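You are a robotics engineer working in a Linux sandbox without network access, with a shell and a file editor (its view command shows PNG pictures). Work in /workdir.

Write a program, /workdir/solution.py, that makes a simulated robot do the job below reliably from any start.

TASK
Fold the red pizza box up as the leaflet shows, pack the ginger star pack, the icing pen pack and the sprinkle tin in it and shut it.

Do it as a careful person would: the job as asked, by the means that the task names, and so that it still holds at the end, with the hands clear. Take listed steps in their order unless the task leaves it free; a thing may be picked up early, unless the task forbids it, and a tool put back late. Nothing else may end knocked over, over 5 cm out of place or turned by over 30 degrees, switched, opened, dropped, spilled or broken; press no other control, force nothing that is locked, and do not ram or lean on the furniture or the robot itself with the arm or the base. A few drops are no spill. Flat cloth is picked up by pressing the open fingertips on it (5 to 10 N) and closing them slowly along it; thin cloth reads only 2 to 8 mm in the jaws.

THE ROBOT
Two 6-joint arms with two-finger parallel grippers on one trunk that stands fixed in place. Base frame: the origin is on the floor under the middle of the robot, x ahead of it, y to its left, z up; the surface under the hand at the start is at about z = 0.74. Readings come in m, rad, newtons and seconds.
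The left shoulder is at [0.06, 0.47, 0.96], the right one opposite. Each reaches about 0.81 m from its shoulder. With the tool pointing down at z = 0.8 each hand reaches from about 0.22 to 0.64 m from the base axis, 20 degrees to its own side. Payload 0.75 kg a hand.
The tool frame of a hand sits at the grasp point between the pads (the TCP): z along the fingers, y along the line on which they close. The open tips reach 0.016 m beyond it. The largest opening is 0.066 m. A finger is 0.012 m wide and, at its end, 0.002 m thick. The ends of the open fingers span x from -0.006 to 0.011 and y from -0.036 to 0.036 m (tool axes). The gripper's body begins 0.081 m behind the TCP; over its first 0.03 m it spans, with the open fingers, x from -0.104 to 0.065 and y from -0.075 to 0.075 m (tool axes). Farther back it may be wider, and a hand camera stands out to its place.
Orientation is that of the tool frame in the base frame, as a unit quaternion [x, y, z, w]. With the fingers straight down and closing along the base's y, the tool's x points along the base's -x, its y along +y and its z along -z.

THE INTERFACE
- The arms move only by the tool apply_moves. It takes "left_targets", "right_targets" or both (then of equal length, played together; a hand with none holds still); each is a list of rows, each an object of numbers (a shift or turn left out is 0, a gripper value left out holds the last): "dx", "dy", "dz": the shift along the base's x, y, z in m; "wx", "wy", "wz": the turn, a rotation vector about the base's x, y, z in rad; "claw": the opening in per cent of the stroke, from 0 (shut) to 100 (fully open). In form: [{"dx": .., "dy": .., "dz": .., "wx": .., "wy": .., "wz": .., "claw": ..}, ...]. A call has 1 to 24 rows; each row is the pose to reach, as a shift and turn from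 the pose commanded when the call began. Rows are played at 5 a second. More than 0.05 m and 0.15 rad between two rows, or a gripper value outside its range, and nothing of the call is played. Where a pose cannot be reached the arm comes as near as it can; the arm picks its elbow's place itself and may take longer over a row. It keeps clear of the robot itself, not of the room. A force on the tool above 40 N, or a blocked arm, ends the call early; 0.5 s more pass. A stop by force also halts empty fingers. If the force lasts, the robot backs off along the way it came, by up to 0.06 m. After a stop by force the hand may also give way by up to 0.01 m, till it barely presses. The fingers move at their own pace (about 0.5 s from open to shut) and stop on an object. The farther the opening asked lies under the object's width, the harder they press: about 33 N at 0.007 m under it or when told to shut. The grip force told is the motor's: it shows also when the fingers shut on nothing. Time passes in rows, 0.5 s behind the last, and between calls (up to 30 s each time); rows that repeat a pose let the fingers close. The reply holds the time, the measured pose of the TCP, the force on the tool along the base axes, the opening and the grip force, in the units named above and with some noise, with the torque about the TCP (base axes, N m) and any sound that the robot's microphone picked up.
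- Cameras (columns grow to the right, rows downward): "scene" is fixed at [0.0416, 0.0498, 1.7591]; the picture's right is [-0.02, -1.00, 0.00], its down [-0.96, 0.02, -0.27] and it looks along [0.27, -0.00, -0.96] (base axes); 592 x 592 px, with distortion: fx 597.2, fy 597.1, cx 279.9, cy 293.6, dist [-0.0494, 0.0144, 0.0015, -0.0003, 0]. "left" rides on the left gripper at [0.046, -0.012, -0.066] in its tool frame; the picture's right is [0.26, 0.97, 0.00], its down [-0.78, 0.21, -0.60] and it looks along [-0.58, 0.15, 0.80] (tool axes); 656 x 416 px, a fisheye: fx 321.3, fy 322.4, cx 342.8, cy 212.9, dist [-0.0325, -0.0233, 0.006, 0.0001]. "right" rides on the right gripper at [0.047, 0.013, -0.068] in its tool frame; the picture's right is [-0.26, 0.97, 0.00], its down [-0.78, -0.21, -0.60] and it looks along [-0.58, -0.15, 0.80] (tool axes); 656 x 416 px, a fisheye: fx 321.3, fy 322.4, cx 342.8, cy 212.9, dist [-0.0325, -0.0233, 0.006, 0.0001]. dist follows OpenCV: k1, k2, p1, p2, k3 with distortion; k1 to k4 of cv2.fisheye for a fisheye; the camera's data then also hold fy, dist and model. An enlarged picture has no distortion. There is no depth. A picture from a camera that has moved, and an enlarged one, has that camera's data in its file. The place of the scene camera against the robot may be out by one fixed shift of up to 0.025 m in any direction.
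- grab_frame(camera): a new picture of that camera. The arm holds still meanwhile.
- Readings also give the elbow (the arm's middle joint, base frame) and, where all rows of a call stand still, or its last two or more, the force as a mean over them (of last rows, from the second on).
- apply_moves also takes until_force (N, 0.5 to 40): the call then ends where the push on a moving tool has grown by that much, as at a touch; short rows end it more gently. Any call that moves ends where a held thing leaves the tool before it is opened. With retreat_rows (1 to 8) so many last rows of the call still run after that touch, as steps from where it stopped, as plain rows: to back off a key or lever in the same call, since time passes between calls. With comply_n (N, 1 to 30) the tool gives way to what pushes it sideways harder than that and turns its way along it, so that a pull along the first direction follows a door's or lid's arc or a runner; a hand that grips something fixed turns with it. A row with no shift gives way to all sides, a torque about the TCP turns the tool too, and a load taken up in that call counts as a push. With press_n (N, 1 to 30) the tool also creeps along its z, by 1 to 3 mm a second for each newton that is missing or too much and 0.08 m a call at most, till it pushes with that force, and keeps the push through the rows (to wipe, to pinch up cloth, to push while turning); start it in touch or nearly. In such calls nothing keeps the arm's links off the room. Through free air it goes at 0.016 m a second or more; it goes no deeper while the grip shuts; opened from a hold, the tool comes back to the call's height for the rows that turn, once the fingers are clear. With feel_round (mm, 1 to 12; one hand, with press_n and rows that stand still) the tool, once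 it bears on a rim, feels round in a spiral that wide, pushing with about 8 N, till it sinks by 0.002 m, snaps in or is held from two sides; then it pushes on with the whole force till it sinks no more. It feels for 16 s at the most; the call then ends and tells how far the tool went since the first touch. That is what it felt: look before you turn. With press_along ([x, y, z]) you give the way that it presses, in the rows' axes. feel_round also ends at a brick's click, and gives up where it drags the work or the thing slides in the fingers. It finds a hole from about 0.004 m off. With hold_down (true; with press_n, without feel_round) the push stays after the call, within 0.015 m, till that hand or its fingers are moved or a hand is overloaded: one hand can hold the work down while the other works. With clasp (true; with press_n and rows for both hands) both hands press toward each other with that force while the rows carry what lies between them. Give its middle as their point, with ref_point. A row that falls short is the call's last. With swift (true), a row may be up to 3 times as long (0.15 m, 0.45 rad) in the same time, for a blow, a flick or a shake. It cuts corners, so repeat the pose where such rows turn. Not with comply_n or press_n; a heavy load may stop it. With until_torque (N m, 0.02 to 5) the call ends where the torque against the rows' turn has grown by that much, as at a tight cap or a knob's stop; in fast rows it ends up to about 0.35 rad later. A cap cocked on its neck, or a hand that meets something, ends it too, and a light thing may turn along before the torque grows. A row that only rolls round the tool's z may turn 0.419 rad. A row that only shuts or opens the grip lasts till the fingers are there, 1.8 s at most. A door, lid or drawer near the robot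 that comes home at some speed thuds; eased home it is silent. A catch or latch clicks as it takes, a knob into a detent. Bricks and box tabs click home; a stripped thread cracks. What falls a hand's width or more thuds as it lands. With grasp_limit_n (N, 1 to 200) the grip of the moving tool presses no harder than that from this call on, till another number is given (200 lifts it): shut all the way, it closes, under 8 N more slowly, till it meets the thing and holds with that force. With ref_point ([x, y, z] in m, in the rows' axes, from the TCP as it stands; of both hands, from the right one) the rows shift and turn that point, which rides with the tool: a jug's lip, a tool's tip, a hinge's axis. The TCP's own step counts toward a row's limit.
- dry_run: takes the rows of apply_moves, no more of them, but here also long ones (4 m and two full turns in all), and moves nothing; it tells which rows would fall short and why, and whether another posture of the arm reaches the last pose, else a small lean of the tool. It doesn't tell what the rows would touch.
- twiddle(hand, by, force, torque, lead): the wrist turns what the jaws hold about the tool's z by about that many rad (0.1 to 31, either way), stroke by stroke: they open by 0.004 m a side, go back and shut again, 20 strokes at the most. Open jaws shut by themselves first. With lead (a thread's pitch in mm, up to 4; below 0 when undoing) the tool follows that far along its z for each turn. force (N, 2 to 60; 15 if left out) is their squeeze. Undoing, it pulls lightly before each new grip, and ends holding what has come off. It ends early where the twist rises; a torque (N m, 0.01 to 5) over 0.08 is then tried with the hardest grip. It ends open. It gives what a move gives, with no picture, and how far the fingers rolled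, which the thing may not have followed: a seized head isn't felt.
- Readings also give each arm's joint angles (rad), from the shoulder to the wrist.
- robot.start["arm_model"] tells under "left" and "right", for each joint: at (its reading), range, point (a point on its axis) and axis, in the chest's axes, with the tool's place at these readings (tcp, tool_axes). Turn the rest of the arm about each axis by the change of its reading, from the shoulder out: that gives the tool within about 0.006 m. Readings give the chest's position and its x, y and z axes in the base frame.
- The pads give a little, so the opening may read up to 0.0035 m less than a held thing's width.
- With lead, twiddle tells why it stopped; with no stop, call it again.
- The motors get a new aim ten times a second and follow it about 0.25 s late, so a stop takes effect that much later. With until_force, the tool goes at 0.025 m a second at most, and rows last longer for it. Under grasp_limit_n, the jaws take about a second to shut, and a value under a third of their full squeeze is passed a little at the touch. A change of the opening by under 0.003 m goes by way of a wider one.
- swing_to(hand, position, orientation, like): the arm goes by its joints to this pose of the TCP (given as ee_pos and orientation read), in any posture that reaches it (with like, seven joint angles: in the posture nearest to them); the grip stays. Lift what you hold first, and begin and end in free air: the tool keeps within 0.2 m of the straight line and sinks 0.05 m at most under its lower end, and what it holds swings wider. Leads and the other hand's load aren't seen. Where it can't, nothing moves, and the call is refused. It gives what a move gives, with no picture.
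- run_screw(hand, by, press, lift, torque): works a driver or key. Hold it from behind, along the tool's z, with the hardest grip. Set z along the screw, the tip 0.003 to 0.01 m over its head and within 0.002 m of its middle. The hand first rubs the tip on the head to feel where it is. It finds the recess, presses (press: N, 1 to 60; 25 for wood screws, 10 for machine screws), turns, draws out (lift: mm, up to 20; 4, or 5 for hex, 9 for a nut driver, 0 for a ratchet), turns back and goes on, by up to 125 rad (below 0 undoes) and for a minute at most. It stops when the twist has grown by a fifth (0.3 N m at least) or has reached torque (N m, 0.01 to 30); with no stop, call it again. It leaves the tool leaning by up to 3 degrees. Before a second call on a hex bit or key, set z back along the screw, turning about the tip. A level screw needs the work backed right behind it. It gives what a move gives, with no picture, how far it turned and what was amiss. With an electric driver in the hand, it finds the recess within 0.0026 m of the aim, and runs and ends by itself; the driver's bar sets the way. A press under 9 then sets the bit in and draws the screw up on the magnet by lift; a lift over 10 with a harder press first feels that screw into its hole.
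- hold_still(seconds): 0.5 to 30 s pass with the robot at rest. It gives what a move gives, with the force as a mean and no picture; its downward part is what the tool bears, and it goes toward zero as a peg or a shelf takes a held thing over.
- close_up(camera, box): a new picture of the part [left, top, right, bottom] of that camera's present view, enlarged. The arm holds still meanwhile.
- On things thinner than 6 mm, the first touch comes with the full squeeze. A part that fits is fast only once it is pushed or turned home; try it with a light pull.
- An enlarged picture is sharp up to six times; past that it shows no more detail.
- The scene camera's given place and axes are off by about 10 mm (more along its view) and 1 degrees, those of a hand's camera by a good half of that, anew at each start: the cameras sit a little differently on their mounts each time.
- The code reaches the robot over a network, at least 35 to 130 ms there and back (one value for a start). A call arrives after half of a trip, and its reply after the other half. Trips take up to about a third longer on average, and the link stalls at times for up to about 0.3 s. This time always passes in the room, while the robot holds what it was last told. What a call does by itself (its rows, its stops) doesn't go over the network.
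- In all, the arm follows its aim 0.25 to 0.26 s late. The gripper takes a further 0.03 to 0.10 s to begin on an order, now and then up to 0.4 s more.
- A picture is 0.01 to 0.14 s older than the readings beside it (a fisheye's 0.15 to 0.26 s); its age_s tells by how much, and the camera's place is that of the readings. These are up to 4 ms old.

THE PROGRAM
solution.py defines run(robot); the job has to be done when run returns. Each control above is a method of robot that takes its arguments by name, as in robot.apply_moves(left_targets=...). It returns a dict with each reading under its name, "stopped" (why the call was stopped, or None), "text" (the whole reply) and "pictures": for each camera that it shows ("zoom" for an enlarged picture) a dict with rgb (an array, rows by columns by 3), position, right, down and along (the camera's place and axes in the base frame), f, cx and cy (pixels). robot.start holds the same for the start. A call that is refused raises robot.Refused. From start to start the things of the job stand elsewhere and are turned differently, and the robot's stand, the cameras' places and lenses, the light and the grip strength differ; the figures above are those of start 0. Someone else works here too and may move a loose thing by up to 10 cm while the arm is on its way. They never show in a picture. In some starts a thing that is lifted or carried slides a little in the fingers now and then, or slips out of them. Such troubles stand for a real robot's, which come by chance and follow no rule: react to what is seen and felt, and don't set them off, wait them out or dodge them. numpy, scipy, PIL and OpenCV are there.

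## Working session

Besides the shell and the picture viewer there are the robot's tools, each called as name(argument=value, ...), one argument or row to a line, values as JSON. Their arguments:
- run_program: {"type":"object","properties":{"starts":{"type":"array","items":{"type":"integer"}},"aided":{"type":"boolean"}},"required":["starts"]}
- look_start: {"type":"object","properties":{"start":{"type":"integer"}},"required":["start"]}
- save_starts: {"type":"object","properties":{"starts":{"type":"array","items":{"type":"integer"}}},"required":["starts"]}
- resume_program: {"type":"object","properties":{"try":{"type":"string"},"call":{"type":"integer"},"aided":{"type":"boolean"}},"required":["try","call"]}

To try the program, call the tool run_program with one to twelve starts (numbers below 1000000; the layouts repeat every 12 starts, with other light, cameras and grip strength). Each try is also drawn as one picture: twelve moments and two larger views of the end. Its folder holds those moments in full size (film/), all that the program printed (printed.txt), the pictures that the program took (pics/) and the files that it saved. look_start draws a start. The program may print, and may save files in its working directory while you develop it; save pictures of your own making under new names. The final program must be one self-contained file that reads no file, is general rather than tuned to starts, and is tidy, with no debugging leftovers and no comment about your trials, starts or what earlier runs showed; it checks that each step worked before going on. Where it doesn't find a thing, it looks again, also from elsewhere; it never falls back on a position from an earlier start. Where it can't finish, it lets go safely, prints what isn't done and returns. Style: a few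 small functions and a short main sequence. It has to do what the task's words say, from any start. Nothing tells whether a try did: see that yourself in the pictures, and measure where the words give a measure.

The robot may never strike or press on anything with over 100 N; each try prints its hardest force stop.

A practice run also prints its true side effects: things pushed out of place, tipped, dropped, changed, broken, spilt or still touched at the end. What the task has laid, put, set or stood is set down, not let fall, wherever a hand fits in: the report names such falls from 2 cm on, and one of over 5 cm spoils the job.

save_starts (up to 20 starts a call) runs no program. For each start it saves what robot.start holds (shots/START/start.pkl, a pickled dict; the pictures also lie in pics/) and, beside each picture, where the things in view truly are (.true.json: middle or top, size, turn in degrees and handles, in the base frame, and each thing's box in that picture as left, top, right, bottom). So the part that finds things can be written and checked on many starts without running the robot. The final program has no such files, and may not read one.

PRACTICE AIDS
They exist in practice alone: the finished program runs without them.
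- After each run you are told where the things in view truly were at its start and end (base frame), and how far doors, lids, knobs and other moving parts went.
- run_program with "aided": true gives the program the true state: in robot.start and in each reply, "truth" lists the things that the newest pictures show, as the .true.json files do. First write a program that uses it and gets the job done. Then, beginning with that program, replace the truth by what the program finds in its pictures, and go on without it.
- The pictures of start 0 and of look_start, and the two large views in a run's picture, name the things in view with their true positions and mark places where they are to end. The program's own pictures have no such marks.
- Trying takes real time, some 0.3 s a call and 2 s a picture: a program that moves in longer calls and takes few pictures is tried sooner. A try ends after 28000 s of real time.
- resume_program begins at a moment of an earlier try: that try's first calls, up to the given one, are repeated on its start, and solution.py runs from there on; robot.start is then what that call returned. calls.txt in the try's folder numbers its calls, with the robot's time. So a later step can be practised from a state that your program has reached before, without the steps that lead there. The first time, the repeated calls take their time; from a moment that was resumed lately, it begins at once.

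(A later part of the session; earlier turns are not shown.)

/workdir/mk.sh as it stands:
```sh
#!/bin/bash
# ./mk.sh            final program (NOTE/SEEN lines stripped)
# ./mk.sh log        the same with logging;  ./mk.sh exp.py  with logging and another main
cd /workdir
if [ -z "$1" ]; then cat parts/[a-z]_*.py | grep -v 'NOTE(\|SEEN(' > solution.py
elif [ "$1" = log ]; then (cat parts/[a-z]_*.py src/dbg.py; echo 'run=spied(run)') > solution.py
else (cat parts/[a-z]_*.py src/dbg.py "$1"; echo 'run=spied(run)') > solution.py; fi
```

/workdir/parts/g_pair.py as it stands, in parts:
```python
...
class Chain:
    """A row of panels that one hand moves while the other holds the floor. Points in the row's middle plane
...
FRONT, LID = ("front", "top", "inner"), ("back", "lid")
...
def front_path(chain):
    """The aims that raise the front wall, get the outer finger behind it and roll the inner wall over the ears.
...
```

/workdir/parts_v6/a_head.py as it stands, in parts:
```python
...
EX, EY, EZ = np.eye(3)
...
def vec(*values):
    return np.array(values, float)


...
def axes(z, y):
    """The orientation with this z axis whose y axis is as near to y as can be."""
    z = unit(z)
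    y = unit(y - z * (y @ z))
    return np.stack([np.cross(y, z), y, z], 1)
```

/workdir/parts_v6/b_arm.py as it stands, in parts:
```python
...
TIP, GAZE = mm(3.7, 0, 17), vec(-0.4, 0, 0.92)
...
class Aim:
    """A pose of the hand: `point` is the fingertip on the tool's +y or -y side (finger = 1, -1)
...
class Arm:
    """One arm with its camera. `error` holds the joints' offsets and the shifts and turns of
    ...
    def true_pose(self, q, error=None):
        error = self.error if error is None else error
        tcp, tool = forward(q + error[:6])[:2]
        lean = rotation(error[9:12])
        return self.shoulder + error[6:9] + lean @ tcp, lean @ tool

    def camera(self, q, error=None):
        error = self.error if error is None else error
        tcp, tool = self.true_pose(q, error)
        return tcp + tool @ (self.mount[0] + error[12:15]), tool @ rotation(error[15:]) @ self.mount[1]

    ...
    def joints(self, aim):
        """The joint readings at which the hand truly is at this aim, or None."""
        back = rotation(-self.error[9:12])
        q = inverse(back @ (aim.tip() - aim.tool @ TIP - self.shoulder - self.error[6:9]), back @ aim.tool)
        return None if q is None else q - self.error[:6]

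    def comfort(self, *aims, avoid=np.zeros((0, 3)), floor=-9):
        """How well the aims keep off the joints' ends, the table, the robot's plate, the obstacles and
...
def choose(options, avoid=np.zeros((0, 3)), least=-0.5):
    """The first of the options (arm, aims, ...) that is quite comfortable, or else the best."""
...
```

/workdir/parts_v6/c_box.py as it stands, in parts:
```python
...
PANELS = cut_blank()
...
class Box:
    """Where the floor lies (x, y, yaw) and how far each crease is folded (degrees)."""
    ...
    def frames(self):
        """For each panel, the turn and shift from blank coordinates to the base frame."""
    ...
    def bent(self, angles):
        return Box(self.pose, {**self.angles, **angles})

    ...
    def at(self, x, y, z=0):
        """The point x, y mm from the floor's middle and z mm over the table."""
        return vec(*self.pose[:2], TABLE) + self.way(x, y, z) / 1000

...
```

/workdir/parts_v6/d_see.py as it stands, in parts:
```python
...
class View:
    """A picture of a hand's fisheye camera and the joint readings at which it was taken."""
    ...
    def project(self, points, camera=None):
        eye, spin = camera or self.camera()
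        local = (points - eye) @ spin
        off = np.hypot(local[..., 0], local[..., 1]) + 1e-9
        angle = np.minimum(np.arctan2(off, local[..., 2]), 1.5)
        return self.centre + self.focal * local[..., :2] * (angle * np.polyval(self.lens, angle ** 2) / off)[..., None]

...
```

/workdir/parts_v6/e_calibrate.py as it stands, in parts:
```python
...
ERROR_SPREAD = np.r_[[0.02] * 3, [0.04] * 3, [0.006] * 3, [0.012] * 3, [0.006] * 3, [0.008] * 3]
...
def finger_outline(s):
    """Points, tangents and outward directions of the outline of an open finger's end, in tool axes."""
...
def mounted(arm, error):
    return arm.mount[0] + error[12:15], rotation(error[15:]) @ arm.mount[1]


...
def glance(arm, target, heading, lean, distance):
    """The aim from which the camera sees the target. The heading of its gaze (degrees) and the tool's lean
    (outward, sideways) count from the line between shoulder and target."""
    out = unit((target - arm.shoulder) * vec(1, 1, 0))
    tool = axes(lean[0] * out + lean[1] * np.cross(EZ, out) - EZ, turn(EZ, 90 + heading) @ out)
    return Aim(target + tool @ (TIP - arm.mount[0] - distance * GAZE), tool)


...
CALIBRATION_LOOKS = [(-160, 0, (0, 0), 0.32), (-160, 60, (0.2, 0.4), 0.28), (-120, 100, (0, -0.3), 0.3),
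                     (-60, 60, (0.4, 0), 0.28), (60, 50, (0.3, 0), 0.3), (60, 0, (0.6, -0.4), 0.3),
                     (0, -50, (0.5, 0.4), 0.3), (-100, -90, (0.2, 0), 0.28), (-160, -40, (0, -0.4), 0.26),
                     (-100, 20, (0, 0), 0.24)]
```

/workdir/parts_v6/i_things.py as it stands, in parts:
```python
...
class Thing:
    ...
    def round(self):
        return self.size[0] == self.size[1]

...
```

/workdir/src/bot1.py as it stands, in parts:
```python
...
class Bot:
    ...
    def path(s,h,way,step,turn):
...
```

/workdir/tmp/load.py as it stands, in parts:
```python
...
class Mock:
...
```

```bash
cd /workdir; cat tmp/plan8.py; cat tmp/topmap.py; cat src/dbg.py; cat tmp/dry.py; cat tmp/load.py; ls shots runs | head -80
```

```text
import sys; sys.path.insert(0,'/workdir/tmp')
from load import *
from multiprocessing import Pool
m=Mock(8); R,L=Arm(m,'right'),Arm(m,'left'); R.other,L.other=L,R; arms=(R,L)
def sd(p): return (p[...,0]+p[...,1])/2**.5,(p[...,0]-p[...,1]-.4)/2**.5
u,n=vec(.731,.682,0),vec(.682,-.731,0)
LEAF=np.array([vec(.534,-.526,TABLE)+u*a+n*(-.097+.193*t)+EZ*.265*t for a in np.linspace(-.21,.21,22) for t in np.linspace(0,1,16)])
R.obstacles=L.obstacles=LEAF
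def best(options,avoid=np.zeros((0,3))):
    b=-9
    for o in options:
        b=max(b,o[0].comfort(*o[1],avoid=avoid,floor=b))
        if b>.8: break
    return b
S={('side',s):88 for s in(1,-1)}; E={('ear',s,e):88 for s in(1,-1) for e in(1,-1)}; F={'front':90,'top':90,'inner':90}; W={('wing',1):90,('wing',-1):90,'flap':80}
def hold(arm,pts): return best((arm,[Aim(p,t,0)]) for p in pts if sd(p)[1]>.01 for t in arm.stances(p,(0,15,30,45)))
def test(a):
    s,d,yaw=a; pose=vec((s*2**.5+.4+d*2**.5)/2,(s*2**.5-.4-d*2**.5)/2,np.radians(yaw)); b=Box(pose,S)
    pts=np.vstack([PANELS[k].rim[::3]@sp.T+sh for k,(sp,sh) in b.frames().items()]); clear=np.linalg.norm(pts[:,None]-LEAF[::16][None],axis=-1).min()*np.sign(.5-np.any((sd(pts)[1]>.372)&(sd(pts)[0]<.22)))
    if clear<.005: return None
    r={}
    r['hL']=hold(L,[b.at(0,y,3) for y in(60,0,115,170)])
    for e in(-1,1):
        for s_ in(1,-1): r['e%s%s'%('+-'[s_<0],'+-'[e<0])]=best((o[0],o[1][::3]) for o in ear_strokes(arms[e>0],b,('ear',s_,e),164))
    b=b.bent(E); r['roll']=best((L,front_path(Chain(b.bent(dict(zip(FRONT,(6,3,3)))),FRONT,f))[::3]) for f in(1,-1))
    b=b.bent({**F,**W}); r['hF']=hold(L,[b.at(x,83,56) for x in(0,50)])
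    r['put']=min(best((R,[Aim(b.at(0,y,15),rotation(EZ*(pose[2]+k*np.pi))@axes(vec(l,0,-1),EY))]) for l in(0,.25,-.25) for k in(0,1)) for y in(25,-56))
    r['lift']=best((R,lid_lift(b,f,l)[::3]) for l in(0,.25,.5) for f in(1,-1))
    b=b.bent({'back':16}); r['push']=best((R,lid_push(Chain(b,LID,f))[::2]) for f in(1,-1))
    r['tuck']=best((L,lid_tuck(Chain(b,LID+('flap',),f))) for f in(1,-1))
    return 's%.2f d%.2f yaw%3d (%.3f %.3f) cl%3.0f '%(s,d,yaw,*pose[:2],clear*1e3)+' '.join('%s %4.1f'%(k,max(v,-2)) for k,v in r.items())
if __name__=='__main__':
  with Pool(8) as p:
    for t in p.map(test,list(product((.2,.26,.32,.38),(.03,.06,.09),(-20,-5,10,25)))):
        if t: print(t)
import pickle,sys,numpy as np,cv2
ims=[]
for n in sys.argv[1:]:
    s=pickle.load(open(f'/workdir/shots/{n}/start.pkl','rb')); p=s['pictures']['scene']
    xs=np.arange(0.95,-0.05,-0.002); ys=np.arange(0.6,-0.9,-0.002)
    P=np.stack(np.broadcast_arrays(xs[:,None],ys[None],0.74),-1)-p['position']
    R=np.array([p['right'],p['down'],p['along']]); L=P@R.T
    K=np.array([[p['f'],0,p['cx']],[0,p.get('fy',p['f']),p['cy']],[0,0,1]])
    uv=cv2.projectPoints(L.reshape(-1,3),np.zeros(3),np.zeros(3),K,np.array(p.get('dist',[0]*5),float))[0].reshape(L.shape[:2]+(2,)).astype(np.float32)
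    im=cv2.remap(np.array(p['rgb'])[...,::-1].copy(),uv,None,cv2.INTER_LINEAR)
    for x in np.arange(0,1,.1): r=int((0.95-x)/.002); cv2.line(im,(0,r),(750,r),(255,255,0),1); cv2.putText(im,'%.1f'%x,(2,r-2),0,.4,(0,255,255))
    for y in np.arange(-.8,.6,.1): c=int((0.6-y)/.002); cv2.line(im,(c,0),(c,500),(255,255,0),1); cv2.putText(im,'%.1f'%y,(c+2,12),0,.4,(0,255,255))
    ims.append(im)
ims+=[ims[0]*0]*(len(ims)%2)
cv2.imwrite('/workdir/tmp/m.png',np.vstack([np.hstack(ims[i:i+2]) for i in range(0,len(ims),2)]))

import pickle,time,os,traceback
np.set_printoptions(precision=4,suppress=True,linewidth=200)
LOG=open('log.txt','w'); T0=time.time()
def log(*a,**k): print(*a,file=LOG,flush=True,**k)
SHORT={'left side':('side',1),'right side':('side',-1),'left front ear':('ear',1,1),'right front ear':('ear',-1,1),'left back ear':('ear',1,-1),'right back ear':('ear',-1,-1),'front wall':'front','wall top':'top','inner wall':'inner','back wall':'back','lid':'lid','lid flap':'flap','left lid wing':('wing',1),'right lid wing':('wing',-1)}
def nm(k): return k if isinstance(k,str) else k[0]+''.join('+-'[v<0] for v in k[1:])
def fmt(ang,m=.7): return ' '.join(f'{nm(k)}={v:.0f}' for k,v in ang.items() if abs(v)>=m)
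def draw(view,box,reach=3):
    e=Edges(view,box,reach); im=view.rgb.copy(); fr=box.frames()
    for n,p in PANELS.items():
        for q in view.project(p.rim@fr[n][0].T+fr[n][1]): cv2.circle(im,tuple(int(round(a)) for a in np.clip(q,-9,999)),0,(0,0,255),-1)
    for q in e.found: cv2.circle(im,tuple(int(round(a)) for a in q),1,(0,255,0),-1)
    return im[...,::-1]
class Spy:
    """Passes calls on, keeps the truth (when aided) and logs stops and sounds."""
    def __init__(s,robot):
        global G; G=s
        s.robot,s.start,s.Refused=robot,robot.start,robot.Refused; s.T={}; s.angles={}; s.raw=None; s.map=None; s.t=0; s.said={}; s.last='right'; s.pics=0; s.records=[]; s.bench=None; s.take(robot.start)
    def take(s,r):
        T={t['name'].replace('red pizza box ',''):t for t in r.get('truth') or []}; s.T.update(T); s.t=r.get('time_s',s.t)
        s.angles.update({SHORT[n]:t['now'] for n,t in T.items() if n in SHORT})
        if 'red pizza box' in T:
            b=T['red pizza box']; yaw=(np.radians(b['yaw']+180)+np.pi)%(2*np.pi)-np.pi
            if 'front wall' in T and 'back wall' in T:
                v=np.array(T['front wall']['pivot'])-T['back wall']['pivot']; yaw=(yaw+2*np.arctan2(-v[0],v[1]))/3
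            s.raw=vec(*b['centre'][:2],yaw)
        if r.get('stopped') and 'left the tool' not in r['stopped']: log(' <STOP',r['stopped'][11:75]+'>',end='')
        for k in r:
            if 'reach' in k: log(' <REACH',k[:5],str(r[k])[:70]+'>',end='')
        if r.get('heard'): log(' <HEARD',str(r['heard'])+'>',end='')
        return r
    def __getattr__(s,name):
        def call(**k):
            if name=='apply_moves': s.last='left' if 'left_targets' in k else 'right'
            s.pics+=name=='grab_frame'
            try: return s.take(getattr(s.robot,name)(**k))
            except s.Refused as e: log(' <REFUSED',str(e)[:90]+'>',end=''); raise
        return call
    def mapped(s,p):
        a,b=s.map; dy=a[2]-b[2]; return np.r_[a[:2]+rotation(EZ*dy)[:2,:2]@(p[:2]-b[:2]),p[2]+dy]
    def true(s): return Box(s.mapped(s.raw),dict(s.angles)) if s.map is not None else None
    def changed(s,keep=()):
        c={k:v for k,v in s.angles.items() if abs(v-s.said.get(k,0))>2.5 or k in keep}; s.said.update(c); return fmt(c,0)
def NOTE(tag,flap=None):
    if flap: return log(' %s%.0f w%.0f G%.0f,'%(tag[0] if isinstance(tag,str) else 'o',G.angles.get(flap.name,0),flap.arm.gap()*1e3,flap.arm.grip()),end='')
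    if isinstance(tag,tuple):
        if tag[0]=='slip' or tag[0]=='c' and tag[1]>=.8: return
        return log(' [%s]'%' '.join('%.3g'%v if isinstance(v,float) else str(v) for v in tag),end='')
    arm=G.bench.arms[G.last=='left']; b=G.true() or G.bench.box; n=arm.now(); R=rotation(EZ*b.pose[2])*1e3
    log('\n     %s %s | %s %s e%s w%.0f G%.0f F%s'%(tag,G.changed(),arm.name[0],((n.point-b.at(0,0))@R).round().astype(int),((n.point-arm.aim.tip())@R).round().astype(int),arm.gap()*1e3,arm.grip(),np.round(arm.reading[arm.name+'_ft_force']).astype(int)),end='')
    if tag in('gripped','carried','set'): log(' ',true_thing(G.thing),end='')
def true_thing(th):
    t=G.T.get(th.name)
    if not t or G.map is None: return ''
    return 'true %s z%.0f yaw%.0f tilt%s'%(Box(G.raw).plan(vec(*t['centre'])).round(),(t['centre'][2]-TABLE)*1e3,(t['yaw']-np.degrees(G.raw[2])+90)%180-90,t.get('tilt'))
def record(views,**k):
    G.records.append(dict(views=[(v.arm.name,v.q,v.number) for v in views],true=G.true() and (G.true().pose,G.true().angles),T={n:G.T.get(n) for n in('ginger star pack','icing pen pack','sprinkle tin')},raw=G.raw,**k))
    pickle.dump(dict(records=G.records,map=G.map,start=dict(G.start,pictures={c:{**p,'rgb':None} for c,p in G.start['pictures'].items()}),arms={a.name:(a.error,a.mask.astype(bool)) for a in G.bench.arms}),open('records.pkl','wb'))
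def SEEN(bench,views,loose,box,share):
    if G.map is None and G.raw is not None: G.map=(bench.box.pose.copy(),G.raw.copy()); [log((a.error*1e3).round().astype(int)) for a in bench.arms]
    t=G.true(); record(views,before=(bench.box.pose,dict(bench.box.angles)),loose=loose,box=(box.pose,dict(box.angles)),share=share)
    log(' => #%d t%.0f q%.2f %.0f %.0f %.0f'%(len(G.records)-1,G.t,share,*box.pose[:2]*1e3,np.degrees(box.pose[2])),fmt({k:box.angles[k] for k in loose},0),end='')
    if t:
        d=(box.pose-t.pose)*vec(1e3,1e3,57.3); log(' | T',G.changed(loose),'| err',d.round().astype(int) if np.abs(d/vec(2,2,1)).max()>1 else '',fmt({k:box.angles.get(k,0)-v for k,v in t.angles.items()},3.5),end='')
    log()
_look=Arm.look
def _l(self): v=_look(self); v.number=G.pics; return v
Arm.look=_l
_spot=Thing.spot
def _s(self,view,foot=TABLE):
    miss=_spot(self,view,foot); ok=miss<.003
    if 'G' in globals() and G.bench:
        G.thing=self; record([view],thing=self.name,foot=foot,pose=self.pose,ok=ok); t=G.T.get(self.name); log(' #%d'%(len(G.records)-1),end='')
        if ok and t and G.map is not None: d=self.pose-G.mapped(vec(*t['centre'][:2],np.radians(t['yaw']))); log(' err(%.0f %.0f %.0f)'%(*d[:2]*1e3,0 if self.round() else (np.degrees(d[2])+90)%180-90),end='')
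    return miss
Thing.spot=_s
def announce(name):
    f=globals()[name]
    def w(*a,**k):
        log(('\n' if name in('transfer','pull_in','pack','nudge') else '')+name,*[nm(x) for x in a[1:] if isinstance(x,(str,tuple))],end='')
        if name=='pack': log('',a[1].name,end='')
        try: return f(*a,**k)
        except Exception as e: log('\nEXC',repr(e) if isinstance(e,Failed) else traceback.format_exc()[-700:]); raise
    globals()[name]=w
for n in 'raise_flap press_side turn_ear roll_front seat_tabs lift_lid close_lid drag_box carry_box transfer nudge pull_in pack'.split(): announce(n)
_init=Bench.__init__
def _i(self,robot): _init(self,robot); G.bench=self
Bench.__init__=_i
def spied(main):
    def run(robot):
        log('began',time.strftime('%H:%M:%S'))
        try: main(Spy(robot))
        except Exception: log(traceback.format_exc()[-900:])
        log('\nEND t%.0f real%.0f'%(G.t,time.time()-T0),fmt(G.angles),*[true_thing(t) for t in things()])
    return run
# offline smoke test: python3 tmp/dry.py [layout]  (ideal arm; fake box folds by script); needs ./mk.sh log
import pickle,numpy as np,os,sys,json,glob
os.chdir('/workdir/tmp')
exec(open('/workdir/solution.py').read().replace("open('log.txt','w')","sys.stdout"))
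N=int(sys.argv[1]); TT={}
for f in glob.glob(f'/workdir/shots/{N}/pics/*.true.json'):
    j=json.load(open(f)); TT.update({t['name']:t for t in (j['things'] if isinstance(j,dict) else j)})
class Fake:
    Refused=type("Refused",(Exception,),{})
    def __init__(s,n):
        s.start=pickle.load(open(f'/workdir/shots/{n}/start.pkl','rb')); s.start['truth']=[]; s.r=dict(s.start,stopped=None,text=''); s.n=0
    def apply_moves(s,left_targets=None,right_targets=None,**k):
        s.n+=1
        for nm_,rows in(('left',left_targets),('right',right_targets)):
            if not rows: continue
            assert len(rows)<=24; prev=np.zeros(6)
            for r in rows:
                v=np.array([r[k] for k in('dx','dy','dz','wx','wy','wz')]); assert np.linalg.norm((v-prev)[:3])<.05,(v,prev); assert np.linalg.norm(rotvec(rotation(v[3:])@rotation(prev[3:]).T))<.15; prev=v
            a=G.bench.arms[nm_=='left']; tcp,tool=forward(a.q)[:2]
            s.r=dict(s.r); s.r[nm_+'_ee_pos']=tcp+a.shoulder; s.r[nm_+'_orientation']=Rotation.from_matrix(tool).as_quat(); s.r[nm_+'_grip_width']=a.aim.gap; s.r[nm_+'_gripper_force']=a.aim.squeeze*3400; s.r['time_s']+=len(rows)*.2+.5
            d=a.other.aim.distance(a.aim.hull(LATTICE))
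            if d<.015: print(' <NEAR %.0f>'%(d*1e3),end='')
        return s.r
    def grab_frame(s,camera): return dict(pictures=s.start['pictures'],truth=[])
    def hold_still(s,seconds): return s.r
t=TT['red pizza box']; A={}
def survey(arm): arm.mask=np.ones((416,656),np.float32); return Box(vec(*t['centre'][:2],(np.radians(t['yaw']+180)+np.pi)%(2*np.pi)-np.pi)),[]
def fit_arm(*a): return 0
def record(*a,**k): G.records.append(0)
search_box=lambda views,box,loose: box.bent({**{k:0 for k in loose},**A})
fit_box=lambda views,box:(box,.9)
def after(name,fx):
    f=globals()[name]
    def w(*a,**k): r=f(*a,**k); fx(*a); return r
    globals()[name]=w
after('raise_flap',lambda a,b,n:A.update({n:min(A.get(n,0)+(20 if A.get(n,0)<30 else 45),83)})); after('press_side',lambda a,b,n:A.update({n:88})); after('turn_ear',lambda a,b,n:A.update({n:88}))
S=[(40,20,6),(52,56,35),(90,80,99)]; after('roll_front',lambda *a:A.update(zip(FRONT,S.pop(0)))); after('seat_tabs',lambda a,b:setattr(a[0],'clicks',2))
L=[(60,30),(85,55),(90,90)]; after('lift_lid',lambda *a:A.update(back=14,lid=4)); after('close_lid',lambda *a:A.update(zip(LID,L.pop(0))))
_tr=transfer
def transfer(arm,box,thing,aims): _tr(arm,box,thing,aims)
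def spot(self,view,foot=0):
    G.thing=self
    if self.pose is None: self.pose=vec(*TT[self.name]['centre'][:2],np.radians(TT[self.name]['yaw']))
    return 0.001
Thing.spot=spot
rb=Fake(N); run(rb); print(rb.n,'calls',rb.r['time_s'])
import pickle,glob,sys
exec(''.join(open(f).read() for f in sorted(glob.glob('/workdir/parts/[a-z]_*.py')))+open('/workdir/src/dbg.py').read().replace("open('log.txt','w')","sys.stdout").split('_look=Arm.look')[0])
def NOTE(*a): pass
def SEEN(*a): pass
class Mock:
    def __init__(s,n=10): s.start=pickle.load(open(f'/workdir/shots/{n}/start.pkl','rb')) if not isinstance(n,dict) else n
def restore(path,n=10,name='right'):
    d=pickle.load(open(path,'rb')); m=Mock(n); arm=Arm(m,name); arm.error=d['error']; arm.mask=d['mask']
    return arm,[View(dict(m.start['pictures'][name],rgb=v['rgb']),arm,v['q']) for v in d['views']],d
class Run:
    """records of a run folder"""
    def __init__(s,folder):
        s.folder=glob.glob(f'/workdir/runs/{folder}')[0]; s.d=d=pickle.load(open(s.folder+'/records.pkl','rb')); s.records=d['records']; m=Mock(d['start']); s.arms={n:Arm(m,n) for n in('right','left')}
        for n,a in s.arms.items(): a.error,a.mask=d['arms'][n][0],d['arms'][n][1].astype(np.float32)
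        s.files=sorted((f for f in glob.glob(s.folder+'/pics/*.png') if '/000_' not in f),key=lambda f:int(os.path.basename(f).split('_')[0]))
    def views(s,i): return [View(dict(s.d['start']['pictures'][n],rgb=cv2.imread(s.files[k-1])[...,::-1].copy()),s.arms[n],q) for n,q,k in s.records[i]['views']]
    def show(s,*ids,out='/workdir/tmp/m.png',plain=False):
        ims=[v.rgb[...,::-1] if plain or 'box' not in s.records[i] else draw(v,Box(*s.records[i]['box'])) for i in ids for v in s.views(i)]
        ims+=[ims[0]*0]*(len(ims)%2); cv2.imwrite(out,np.vstack([np.hstack(ims[i:i+2]) for i in range(0,len(ims),2)]))
runs:
002_start0
004_start0
005_start0
006_start0
006_start10
007_start24
008_start10
009_start16
010_start16
011_start16
012_start0
013_start0
014_start0
015_start0
016_start0
017_start0
018_start0
019_start10
020_start10
021_start10
022_start10
023_start10
024_start10
025_start10
026_start10
027_start10
028_start10
029_start10
030_start10
031_start10
032_start10
033_start10
034_start9
035_start10
036_start10
037_start10
038_start9
039_start10
039_start9
040_start10
040_start9
041_start10
041_start5
041_start9
042_start10
042_start5
042_start9
043_start10
043_start5
043_start9
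044_start10
044_start5
044_start9
045_start10
045_start9
046_start10
046_start9
047_start17
047_start21
047_start22
047_start23
048_start25
048_start26
048_start27
048_start28
048_start30
048_start31
048_start36
049_start23
049_start25
049_start26
049_start27
049_start29
049_start33
049_start34
050_start23
050_start26
050_start27
050_start29
```

View /workdir/tmp/m.png

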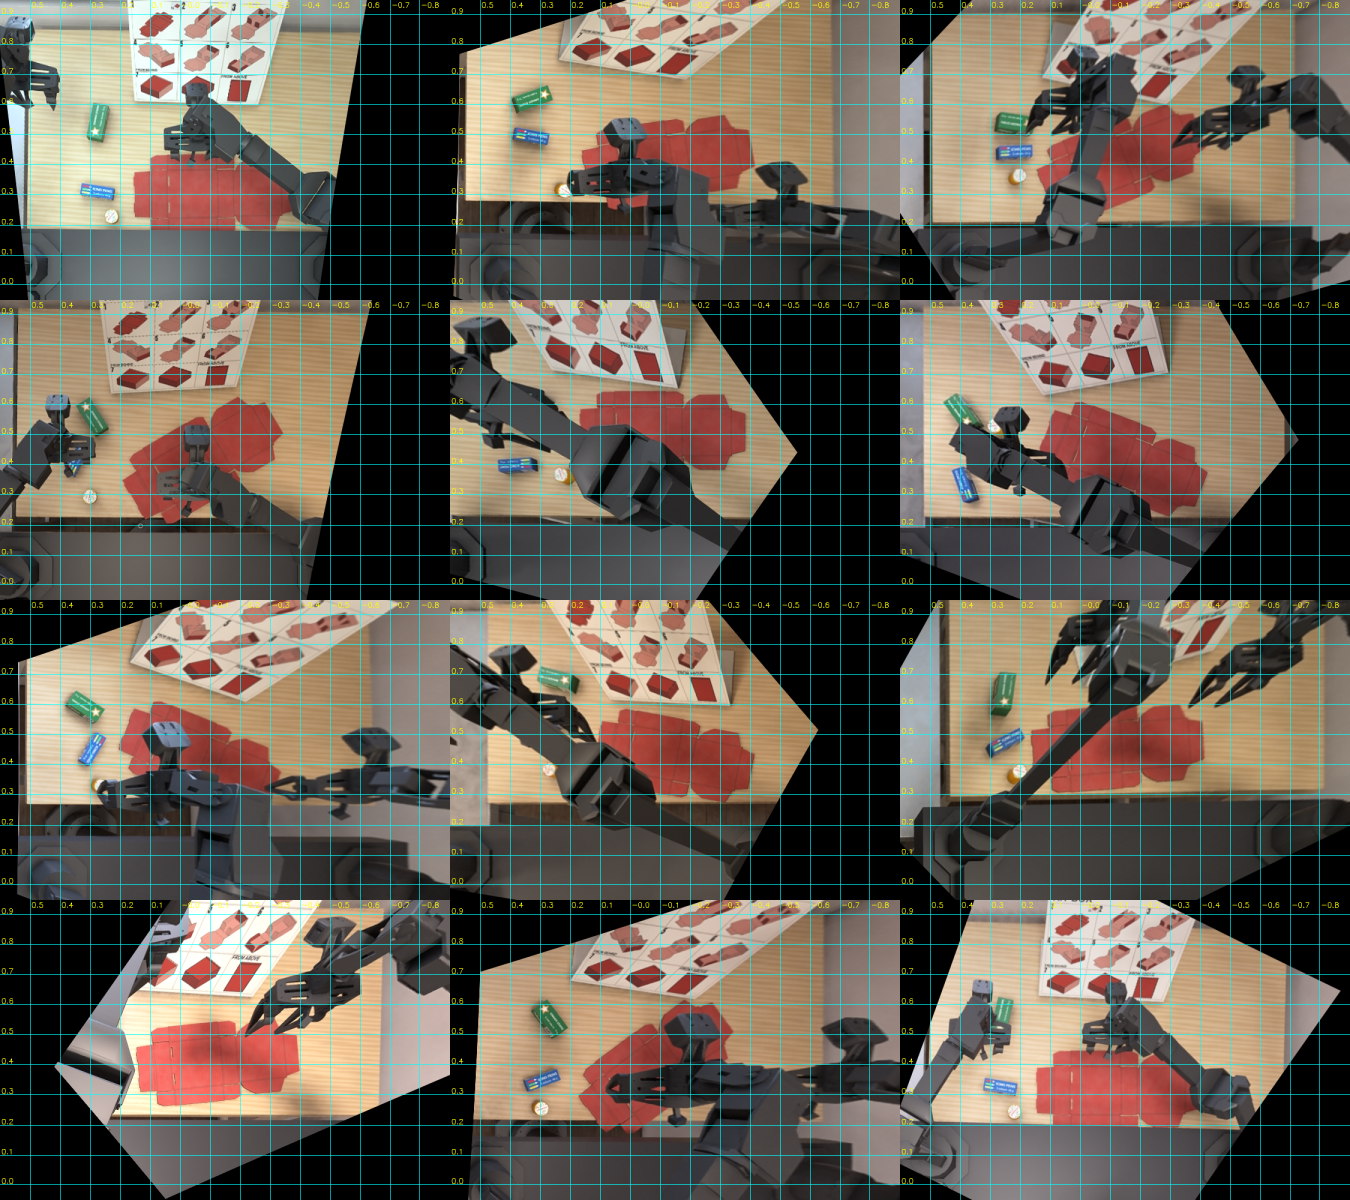

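```bash
cd /workdir; ls shots; python3 tmp/topmap.py 8 20 32 44; sed -i 's/^S={(.side.,s):88 for s in(1,-1)};/S={**{("side",s):88 for s in(1,-1)},**{("ear",s,e):-20 for s in(1,-1) for e in(1,-1)}};/; s/Pool(8)/Pool(2)/' tmp/plan8.py; time python3 tmp/plan8.py
```

```text
0
1
10
11
12
13
2
20
24
3
32
4
44
5
6
7
8
9
s0.20 d0.03 yaw-20 (0.363 -0.080) cl114 hL  0.8 e+-  0.8 e-- -1.1 e++ -2.0 e-+  1.2 roll  0.3 hF  0.8 put  1.2 lift  0.4 push -0.4 tuck -2.0
s0.20 d0.03 yaw -5 (0.363 -0.080) cl 71 hL  0.8 e+-  1.2 e--  0.2 e++  0.4 e-+  0.8 roll  0.6 hF  1.2 put  1.2 lift  1.0 push  1.2 tuck -2.0
s0.20 d0.03 yaw 10 (0.363 -0.080) cl 26 hL  0.8 e+-  1.2 e--  0.9 e++  0.9 e-+ -0.1 roll -2.0 hF -2.0 put  1.2 lift  1.2 push  1.2 tuck -2.0
s0.20 d0.06 yaw-20 (0.384 -0.101) cl 84 hL  0.9 e+-  0.9 e--  0.2 e++ -2.0 e-+  0.8 roll -2.0 hF  1.0 put  1.2 lift  0.5 push  0.3 tuck -2.0
s0.20 d0.06 yaw -5 (0.384 -0.101) cl 41 hL  0.7 e+-  1.2 e--  0.6 e++ -0.1 e-+  1.1 roll -0.5 hF  1.1 put  1.2 lift  1.2 push  1.2 tuck -2.0
s0.20 d0.09 yaw-20 (0.405 -0.122) cl 54 hL  0.9 e+-  1.0 e--  0.4 e++ -2.0 e-+  0.6 roll -2.0 hF  1.2 put  1.2 lift  0.7 push  0.6 tuck -2.0
s0.20 d0.09 yaw -5 (0.405 -0.122) cl 12 hL  0.8 e+-  1.2 e--  0.8 e++ -2.0 e-+  1.0 roll -2.0 hF  0.8 put  1.2 lift  1.2 push  1.2 tuck -2.0
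s0.26 d0.03 yaw-20 (0.405 -0.037) cl116 hL  0.7 e+-  1.1 e--  0.4 e++ -2.0 e-+  1.2 roll  0.5 hF  0.9 put  0.6 lift  0.6 push -0.1 tuck -2.0
s0.26 d0.03 yaw -5 (0.405 -0.037) cl 73 hL  0.7 e+-  1.2 e--  0.9 e++  0.3 e-+  1.2 roll  0.7 hF  1.2 put  0.8 lift  1.1 push  1.2 tuck -2.0
s0.26 d0.03 yaw 10 (0.405 -0.037) cl 28 hL  0.7 e+-  0.7 e--  1.2 e++  0.9 e-+  1.1 roll  0.7 hF -2.0 put  1.0 lift  1.2 push  1.2 tuck -2.0
s0.26 d0.06 yaw-20 (0.426 -0.059) cl 86 hL  1.0 e+-  1.2 e--  0.7 e++ -2.0 e-+  0.8 roll -2.0 hF  1.1 put  0.7 lift  0.7 push  0.2 tuck -2.0
s0.26 d0.06 yaw -5 (0.426 -0.059) cl 44 hL  0.8 e+-  1.1 e--  1.0 e++ -0.3 e-+  1.2 roll  0.1 hF  0.8 put  0.9 lift  1.1 push  1.2 tuck -2.0
s0.26 d0.09 yaw-20 (0.447 -0.080) cl 56 hL  0.9 e+-  1.2 e--  0.7 e++ -2.0 e-+  0.6 roll -2.0 hF  1.2 put  0.7 lift  0.9 push  0.6 tuck -2.0
s0.26 d0.09 yaw -5 (0.447 -0.080) cl 14 hL  0.8 e+-  1.0 e--  1.0 e++ -2.0 e-+  0.8 roll -2.0 hF  0.9 put  0.9 lift  1.2 push  1.2 tuck -2.0
s0.32 d0.03 yaw-20 (0.447 0.005) cl118 hL  0.8 e+-  0.9 e--  1.1 e++ -2.0 e-+  1.1 roll  0.5 hF  0.9 put -2.0 lift  0.5 push -0.1 tuck -2.0
s0.32 d0.03 yaw -5 (0.447 0.005) cl 76 hL  0.8 e+-  0.6 e--  1.2 e++  0.1 e-+  1.2 roll  0.8 hF  1.2 put -0.7 lift  0.4 push  1.2 tuck -2.0
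s0.32 d0.03 yaw 10 (0.447 0.005) cl 30 hL  0.8 e+- -2.0 e--  1.2 e++  0.9 e-+  1.2 roll  1.0 hF -2.0 put  0.1 lift  1.1 push  1.1 tuck -2.0
s0.32 d0.03 yaw 25 (0.447 0.005) cl 15 hL  0.8 e+- -2.0 e--  0.9 e++  1.0 e-+  1.0 roll -2.0 hF -2.0 put  0.4 lift  1.2 push  0.3 tuck -2.0
s0.32 d0.06 yaw-20 (0.469 -0.016) cl 88 hL  0.8 e+-  0.8 e--  1.1 e++ -2.0 e-+  0.8 roll -2.0 hF  1.1 put -2.0 lift  0.4 push  0.2 tuck -2.0
s0.32 d0.06 yaw -5 (0.469 -0.016) cl 46 hL  0.8 e+-  0.5 e--  1.2 e++ -2.0 e-+  1.2 roll  0.2 hF  0.8 put -0.2 lift  0.5 push  1.2 tuck -2.0
s0.32 d0.09 yaw-20 (0.490 -0.037) cl 58 hL  0.8 e+-  1.0 e--  1.2 e++ -2.0 e-+  0.4 roll -2.0 hF  1.2 put -2.0 lift  0.4 push  0.5 tuck -2.0
s0.32 d0.09 yaw -5 (0.490 -0.037) cl 16 hL  0.8 e+-  0.3 e--  1.2 e++ -2.0 e-+  0.8 roll -2.0 hF  1.0 put -0.1 lift  0.6 push  1.2 tuck -2.0
s0.38 d0.03 yaw-20 (0.490 0.047) cl120 hL  0.8 e+-  0.6 e--  0.8 e++ -2.0 e-+  1.0 roll  0.4 hF  0.8 put -2.0 lift  0.7 push  0.0 tuck -2.0
s0.38 d0.03 yaw -5 (0.490 0.047) cl 79 hL  0.8 e+- -2.0 e--  0.8 e++ -0.4 e-+  1.2 roll  0.7 hF  1.1 put -2.0 lift  0.3 push  1.2 tuck -2.0
s0.38 d0.03 yaw 10 (0.490 0.047) cl 32 hL  0.8 e+- -2.0 e--  0.8 e++  0.7 e-+  1.2 roll  0.9 hF -2.0 put -2.0 lift  0.3 push  0.6 tuck -2.0
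s0.38 d0.03 yaw 25 (0.490 0.047) cl 34 hL  0.8 e+- -2.0 e-- -0.0 e++  0.9 e-+  1.1 roll  0.5 hF -2.0 put -2.0 lift  1.1 push -2.0 tuck -2.0
s0.38 d0.06 yaw-20 (0.511 0.026) cl 90 hL  0.9 e+-  0.5 e--  0.8 e++ -2.0 e-+  0.6 roll -2.0 hF  1.0 put -2.0 lift  0.5 push  0.3 tuck -2.0
s0.38 d0.06 yaw -5 (0.511 0.026) cl 49 hL  0.8 e+- -2.0 e--  0.8 e++ -2.0 e-+  1.1 roll  0.1 hF  1.1 put -2.0 lift  0.4 push  1.1 tuck -2.0
s0.38 d0.06 yaw 10 (0.511 0.026) cl  7 hL  1.0 e+- -2.0 e--  0.7 e++  0.3 e-+  1.2 roll  0.5 hF  1.1 put -2.0 lift  0.4 push  0.3 tuck -2.0
s0.38 d0.06 yaw 25 (0.511 0.026) cl  6 hL  0.9 e+- -2.0 e-- -0.2 e++  0.8 e-+  1.2 roll  0.5 hF -2.0 put -2.0 lift  1.0 push -2.0 tuck -2.0
s0.38 d0.09 yaw-20 (0.532 0.005) cl 60 hL  0.8 e+-  0.3 e--  0.8 e++ -2.0 e-+  0.1 roll -2.0 hF  1.2 put -2.0 lift  0.4 push  0.6 tuck -2.0
s0.38 d0.09 yaw -5 (0.532 0.005) cl 19 hL  0.8 e+- -2.0 e--  0.8 e++ -2.0 e-+  0.8 roll -2.0 hF  0.9 put -2.0 lift  0.4 push  1.0 tuck -2.0
real	0m13.086s
user	0m21.209s
sys	0m0.265s
```

View /workdir/tmp/m.png

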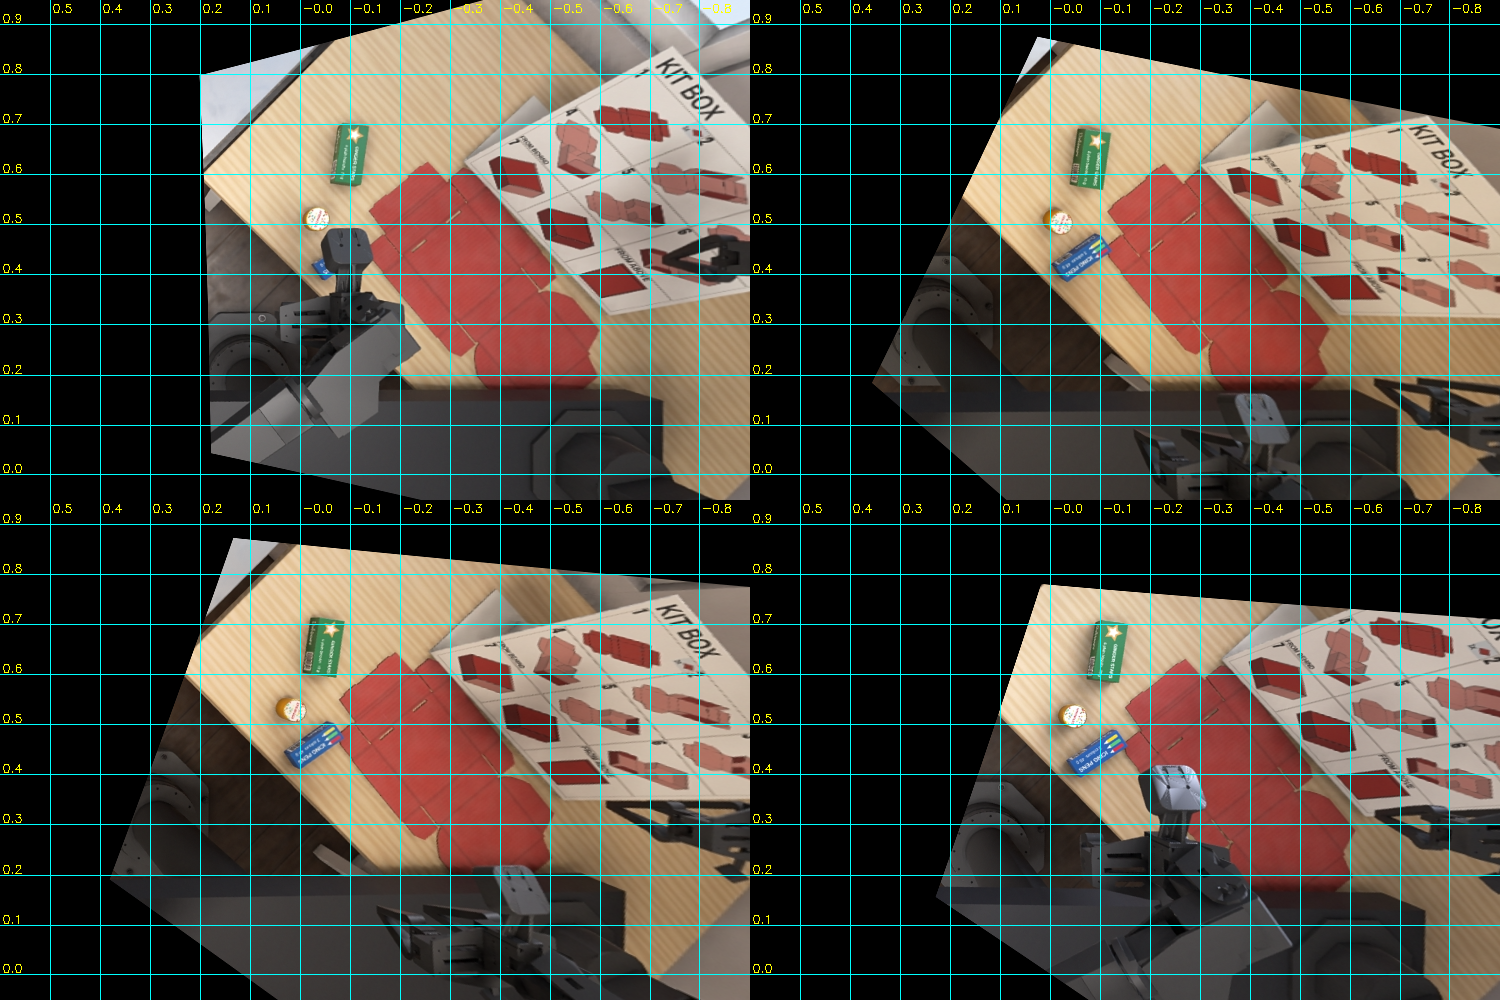

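```bash
cd /workdir
cat > tmp/cov8.py <<'E'
import sys; sys.path.insert(0,'/workdir/tmp')
from load import *
m=Mock(8); R,L=Arm(m,'right'),Arm(m,'left'); R.other,L.other=L,R
L.mask=np.ones((416,656),np.float32)
def aims_for(arm,box,far):
    out=[]
    for y,heading,(o,aside),distance in CALIBRATION_LOOKS:
        for k in range(far[0]):
            a=glance(arm,box.at(0,y if arm.side<0 else 30-.7*y),-heading*arm.side,(o+far[1]*k,aside*arm.side),distance+far[2]*k)
            if arm.comfort(a)>.3: out.append((a,k)); break
    return out
def cov(arm,box,aims):
    pic=m.start['pictures'][arm.name]; H=np.diag(1/ERROR_SPREAD**2)
    pts=np.vstack([p.rim[p.cut][::4]@sp.T+sh for p,(sp,sh) in zip(PANELS.values(),box.frames().values())])
    for a in aims:
        q=arm.joints(a); v=View(pic,arm,q); px=v.project(pts); ok=(px[:,0]>5)&(px[:,0]<650)&(px[:,1]>5)&(px[:,1]<330)&(pts[:,0]>.18)
        if ok.sum()<10: continue
        J=np.array([(v.project(pts[ok],arm.camera(q,e*1e-5))-px[ok]).ravel()/1e-5 for e in np.eye(18)]).T
        N=J[:,12:]*vec(.0004,.0004,.0004,.002,.002,.002); C=N@N.T+np.eye(len(J))*1.5**2
        H+=J.T@np.linalg.solve(C,J)
    P=np.vstack([finger_outline(s)[0] for s in(1,-1)])[::5]; p0=v.project(P,mounted(arm,np.zeros(18)))
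    J=np.array([(v.project(P,mounted(arm,e*1e-5))-p0).ravel()/1e-5 for e in np.eye(18)]).T; H+=J.T@J/1.5**2
    return np.linalg.inv(H)
def tipsig(arm,C,aims):
    o=[]
    for a in aims:
        q=arm.joints(a); f=lambda e:(lambda t:t[0]+t[1]@TIP)(arm.true_pose(q,e))
        J=np.array([(f(e*1e-5)-f(0*e))/1e-5 for e in np.eye(18)]).T; o.append(np.sqrt(np.diag(J@C@J.T))*1e3)
    return np.round(np.mean(o,0),1),np.round(np.max(o,0),1)
S={**{("side",s):88 for s in(1,-1)},**{("ear",s,e):-20 for s in(1,-1) for e in(1,-1)}}
b=Box(vec(.413,-.058,0),S); work=choose((L,front_path(Chain(b.bent(dict(zip(FRONT,(6,3,3)))),FRONT,f))[::3]) for f in(1,-1))[1]
surv=[Aim(vec(0.3, y, 1.06), axes(vec(-0.2, -lean, -1), EY)) for y,lean in((.12,.4),(.28,.1))]
for name,box,far in [('std',Box(vec(.42,-.04,0)),(1,0,0))]+[('far',Box(vec(.422,-.311,np.radians(-50))),f) for f in((8,.2,.02),(8,.2,.03),(12,.1,.02),(12,.15,.01))]+[('wait',Box(vec(.35,-.29,np.radians(-50))),(8,.2,.03))]:
    A=aims_for(L,box,far); print(name,far,[k for a,k in A],tipsig(L,cov(L,box,[a for a,k in A]+surv),work))
E
python3 tmp/cov8.py
```

```text
std (1, 0, 0) [0, 0, 0, 0, 0, 0, 0, 0, 0] (array([0.4, 0.4, 0.4]), array([0.4, 0.4, 0.4]))
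far (8, 0.2, 0.02) [3, 3, 5, 2, 2, 1, 3, 3, 3] (array([0.5, 0.5, 0.4]), array([0.8, 0.6, 0.5]))
far (8, 0.2, 0.03) [2, 3, 5, 2, 2, 1, 2, 3, 3, 3] (array([0.5, 0.4, 0.4]), array([0.6, 0.5, 0.5]))
far (12, 0.1, 0.02) [4, 5, 9, 3, 4, 1, 2, 5, 5, 5] (array([0.5, 0.5, 0.4]), array([0.7, 0.6, 0.5]))
far (12, 0.15, 0.01) [3, 4, 7, 3, 3, 1, 2, 4, 4, 5] (array([0.4, 0.4, 0.4]), array([0.6, 0.5, 0.4]))
wait (8, 0.2, 0.03) [2, 2, 4, 1, 2, 0, 1, 2, 2, 2] (array([0.5, 0.5, 0.4]), array([0.7, 0.6, 0.5]))
```

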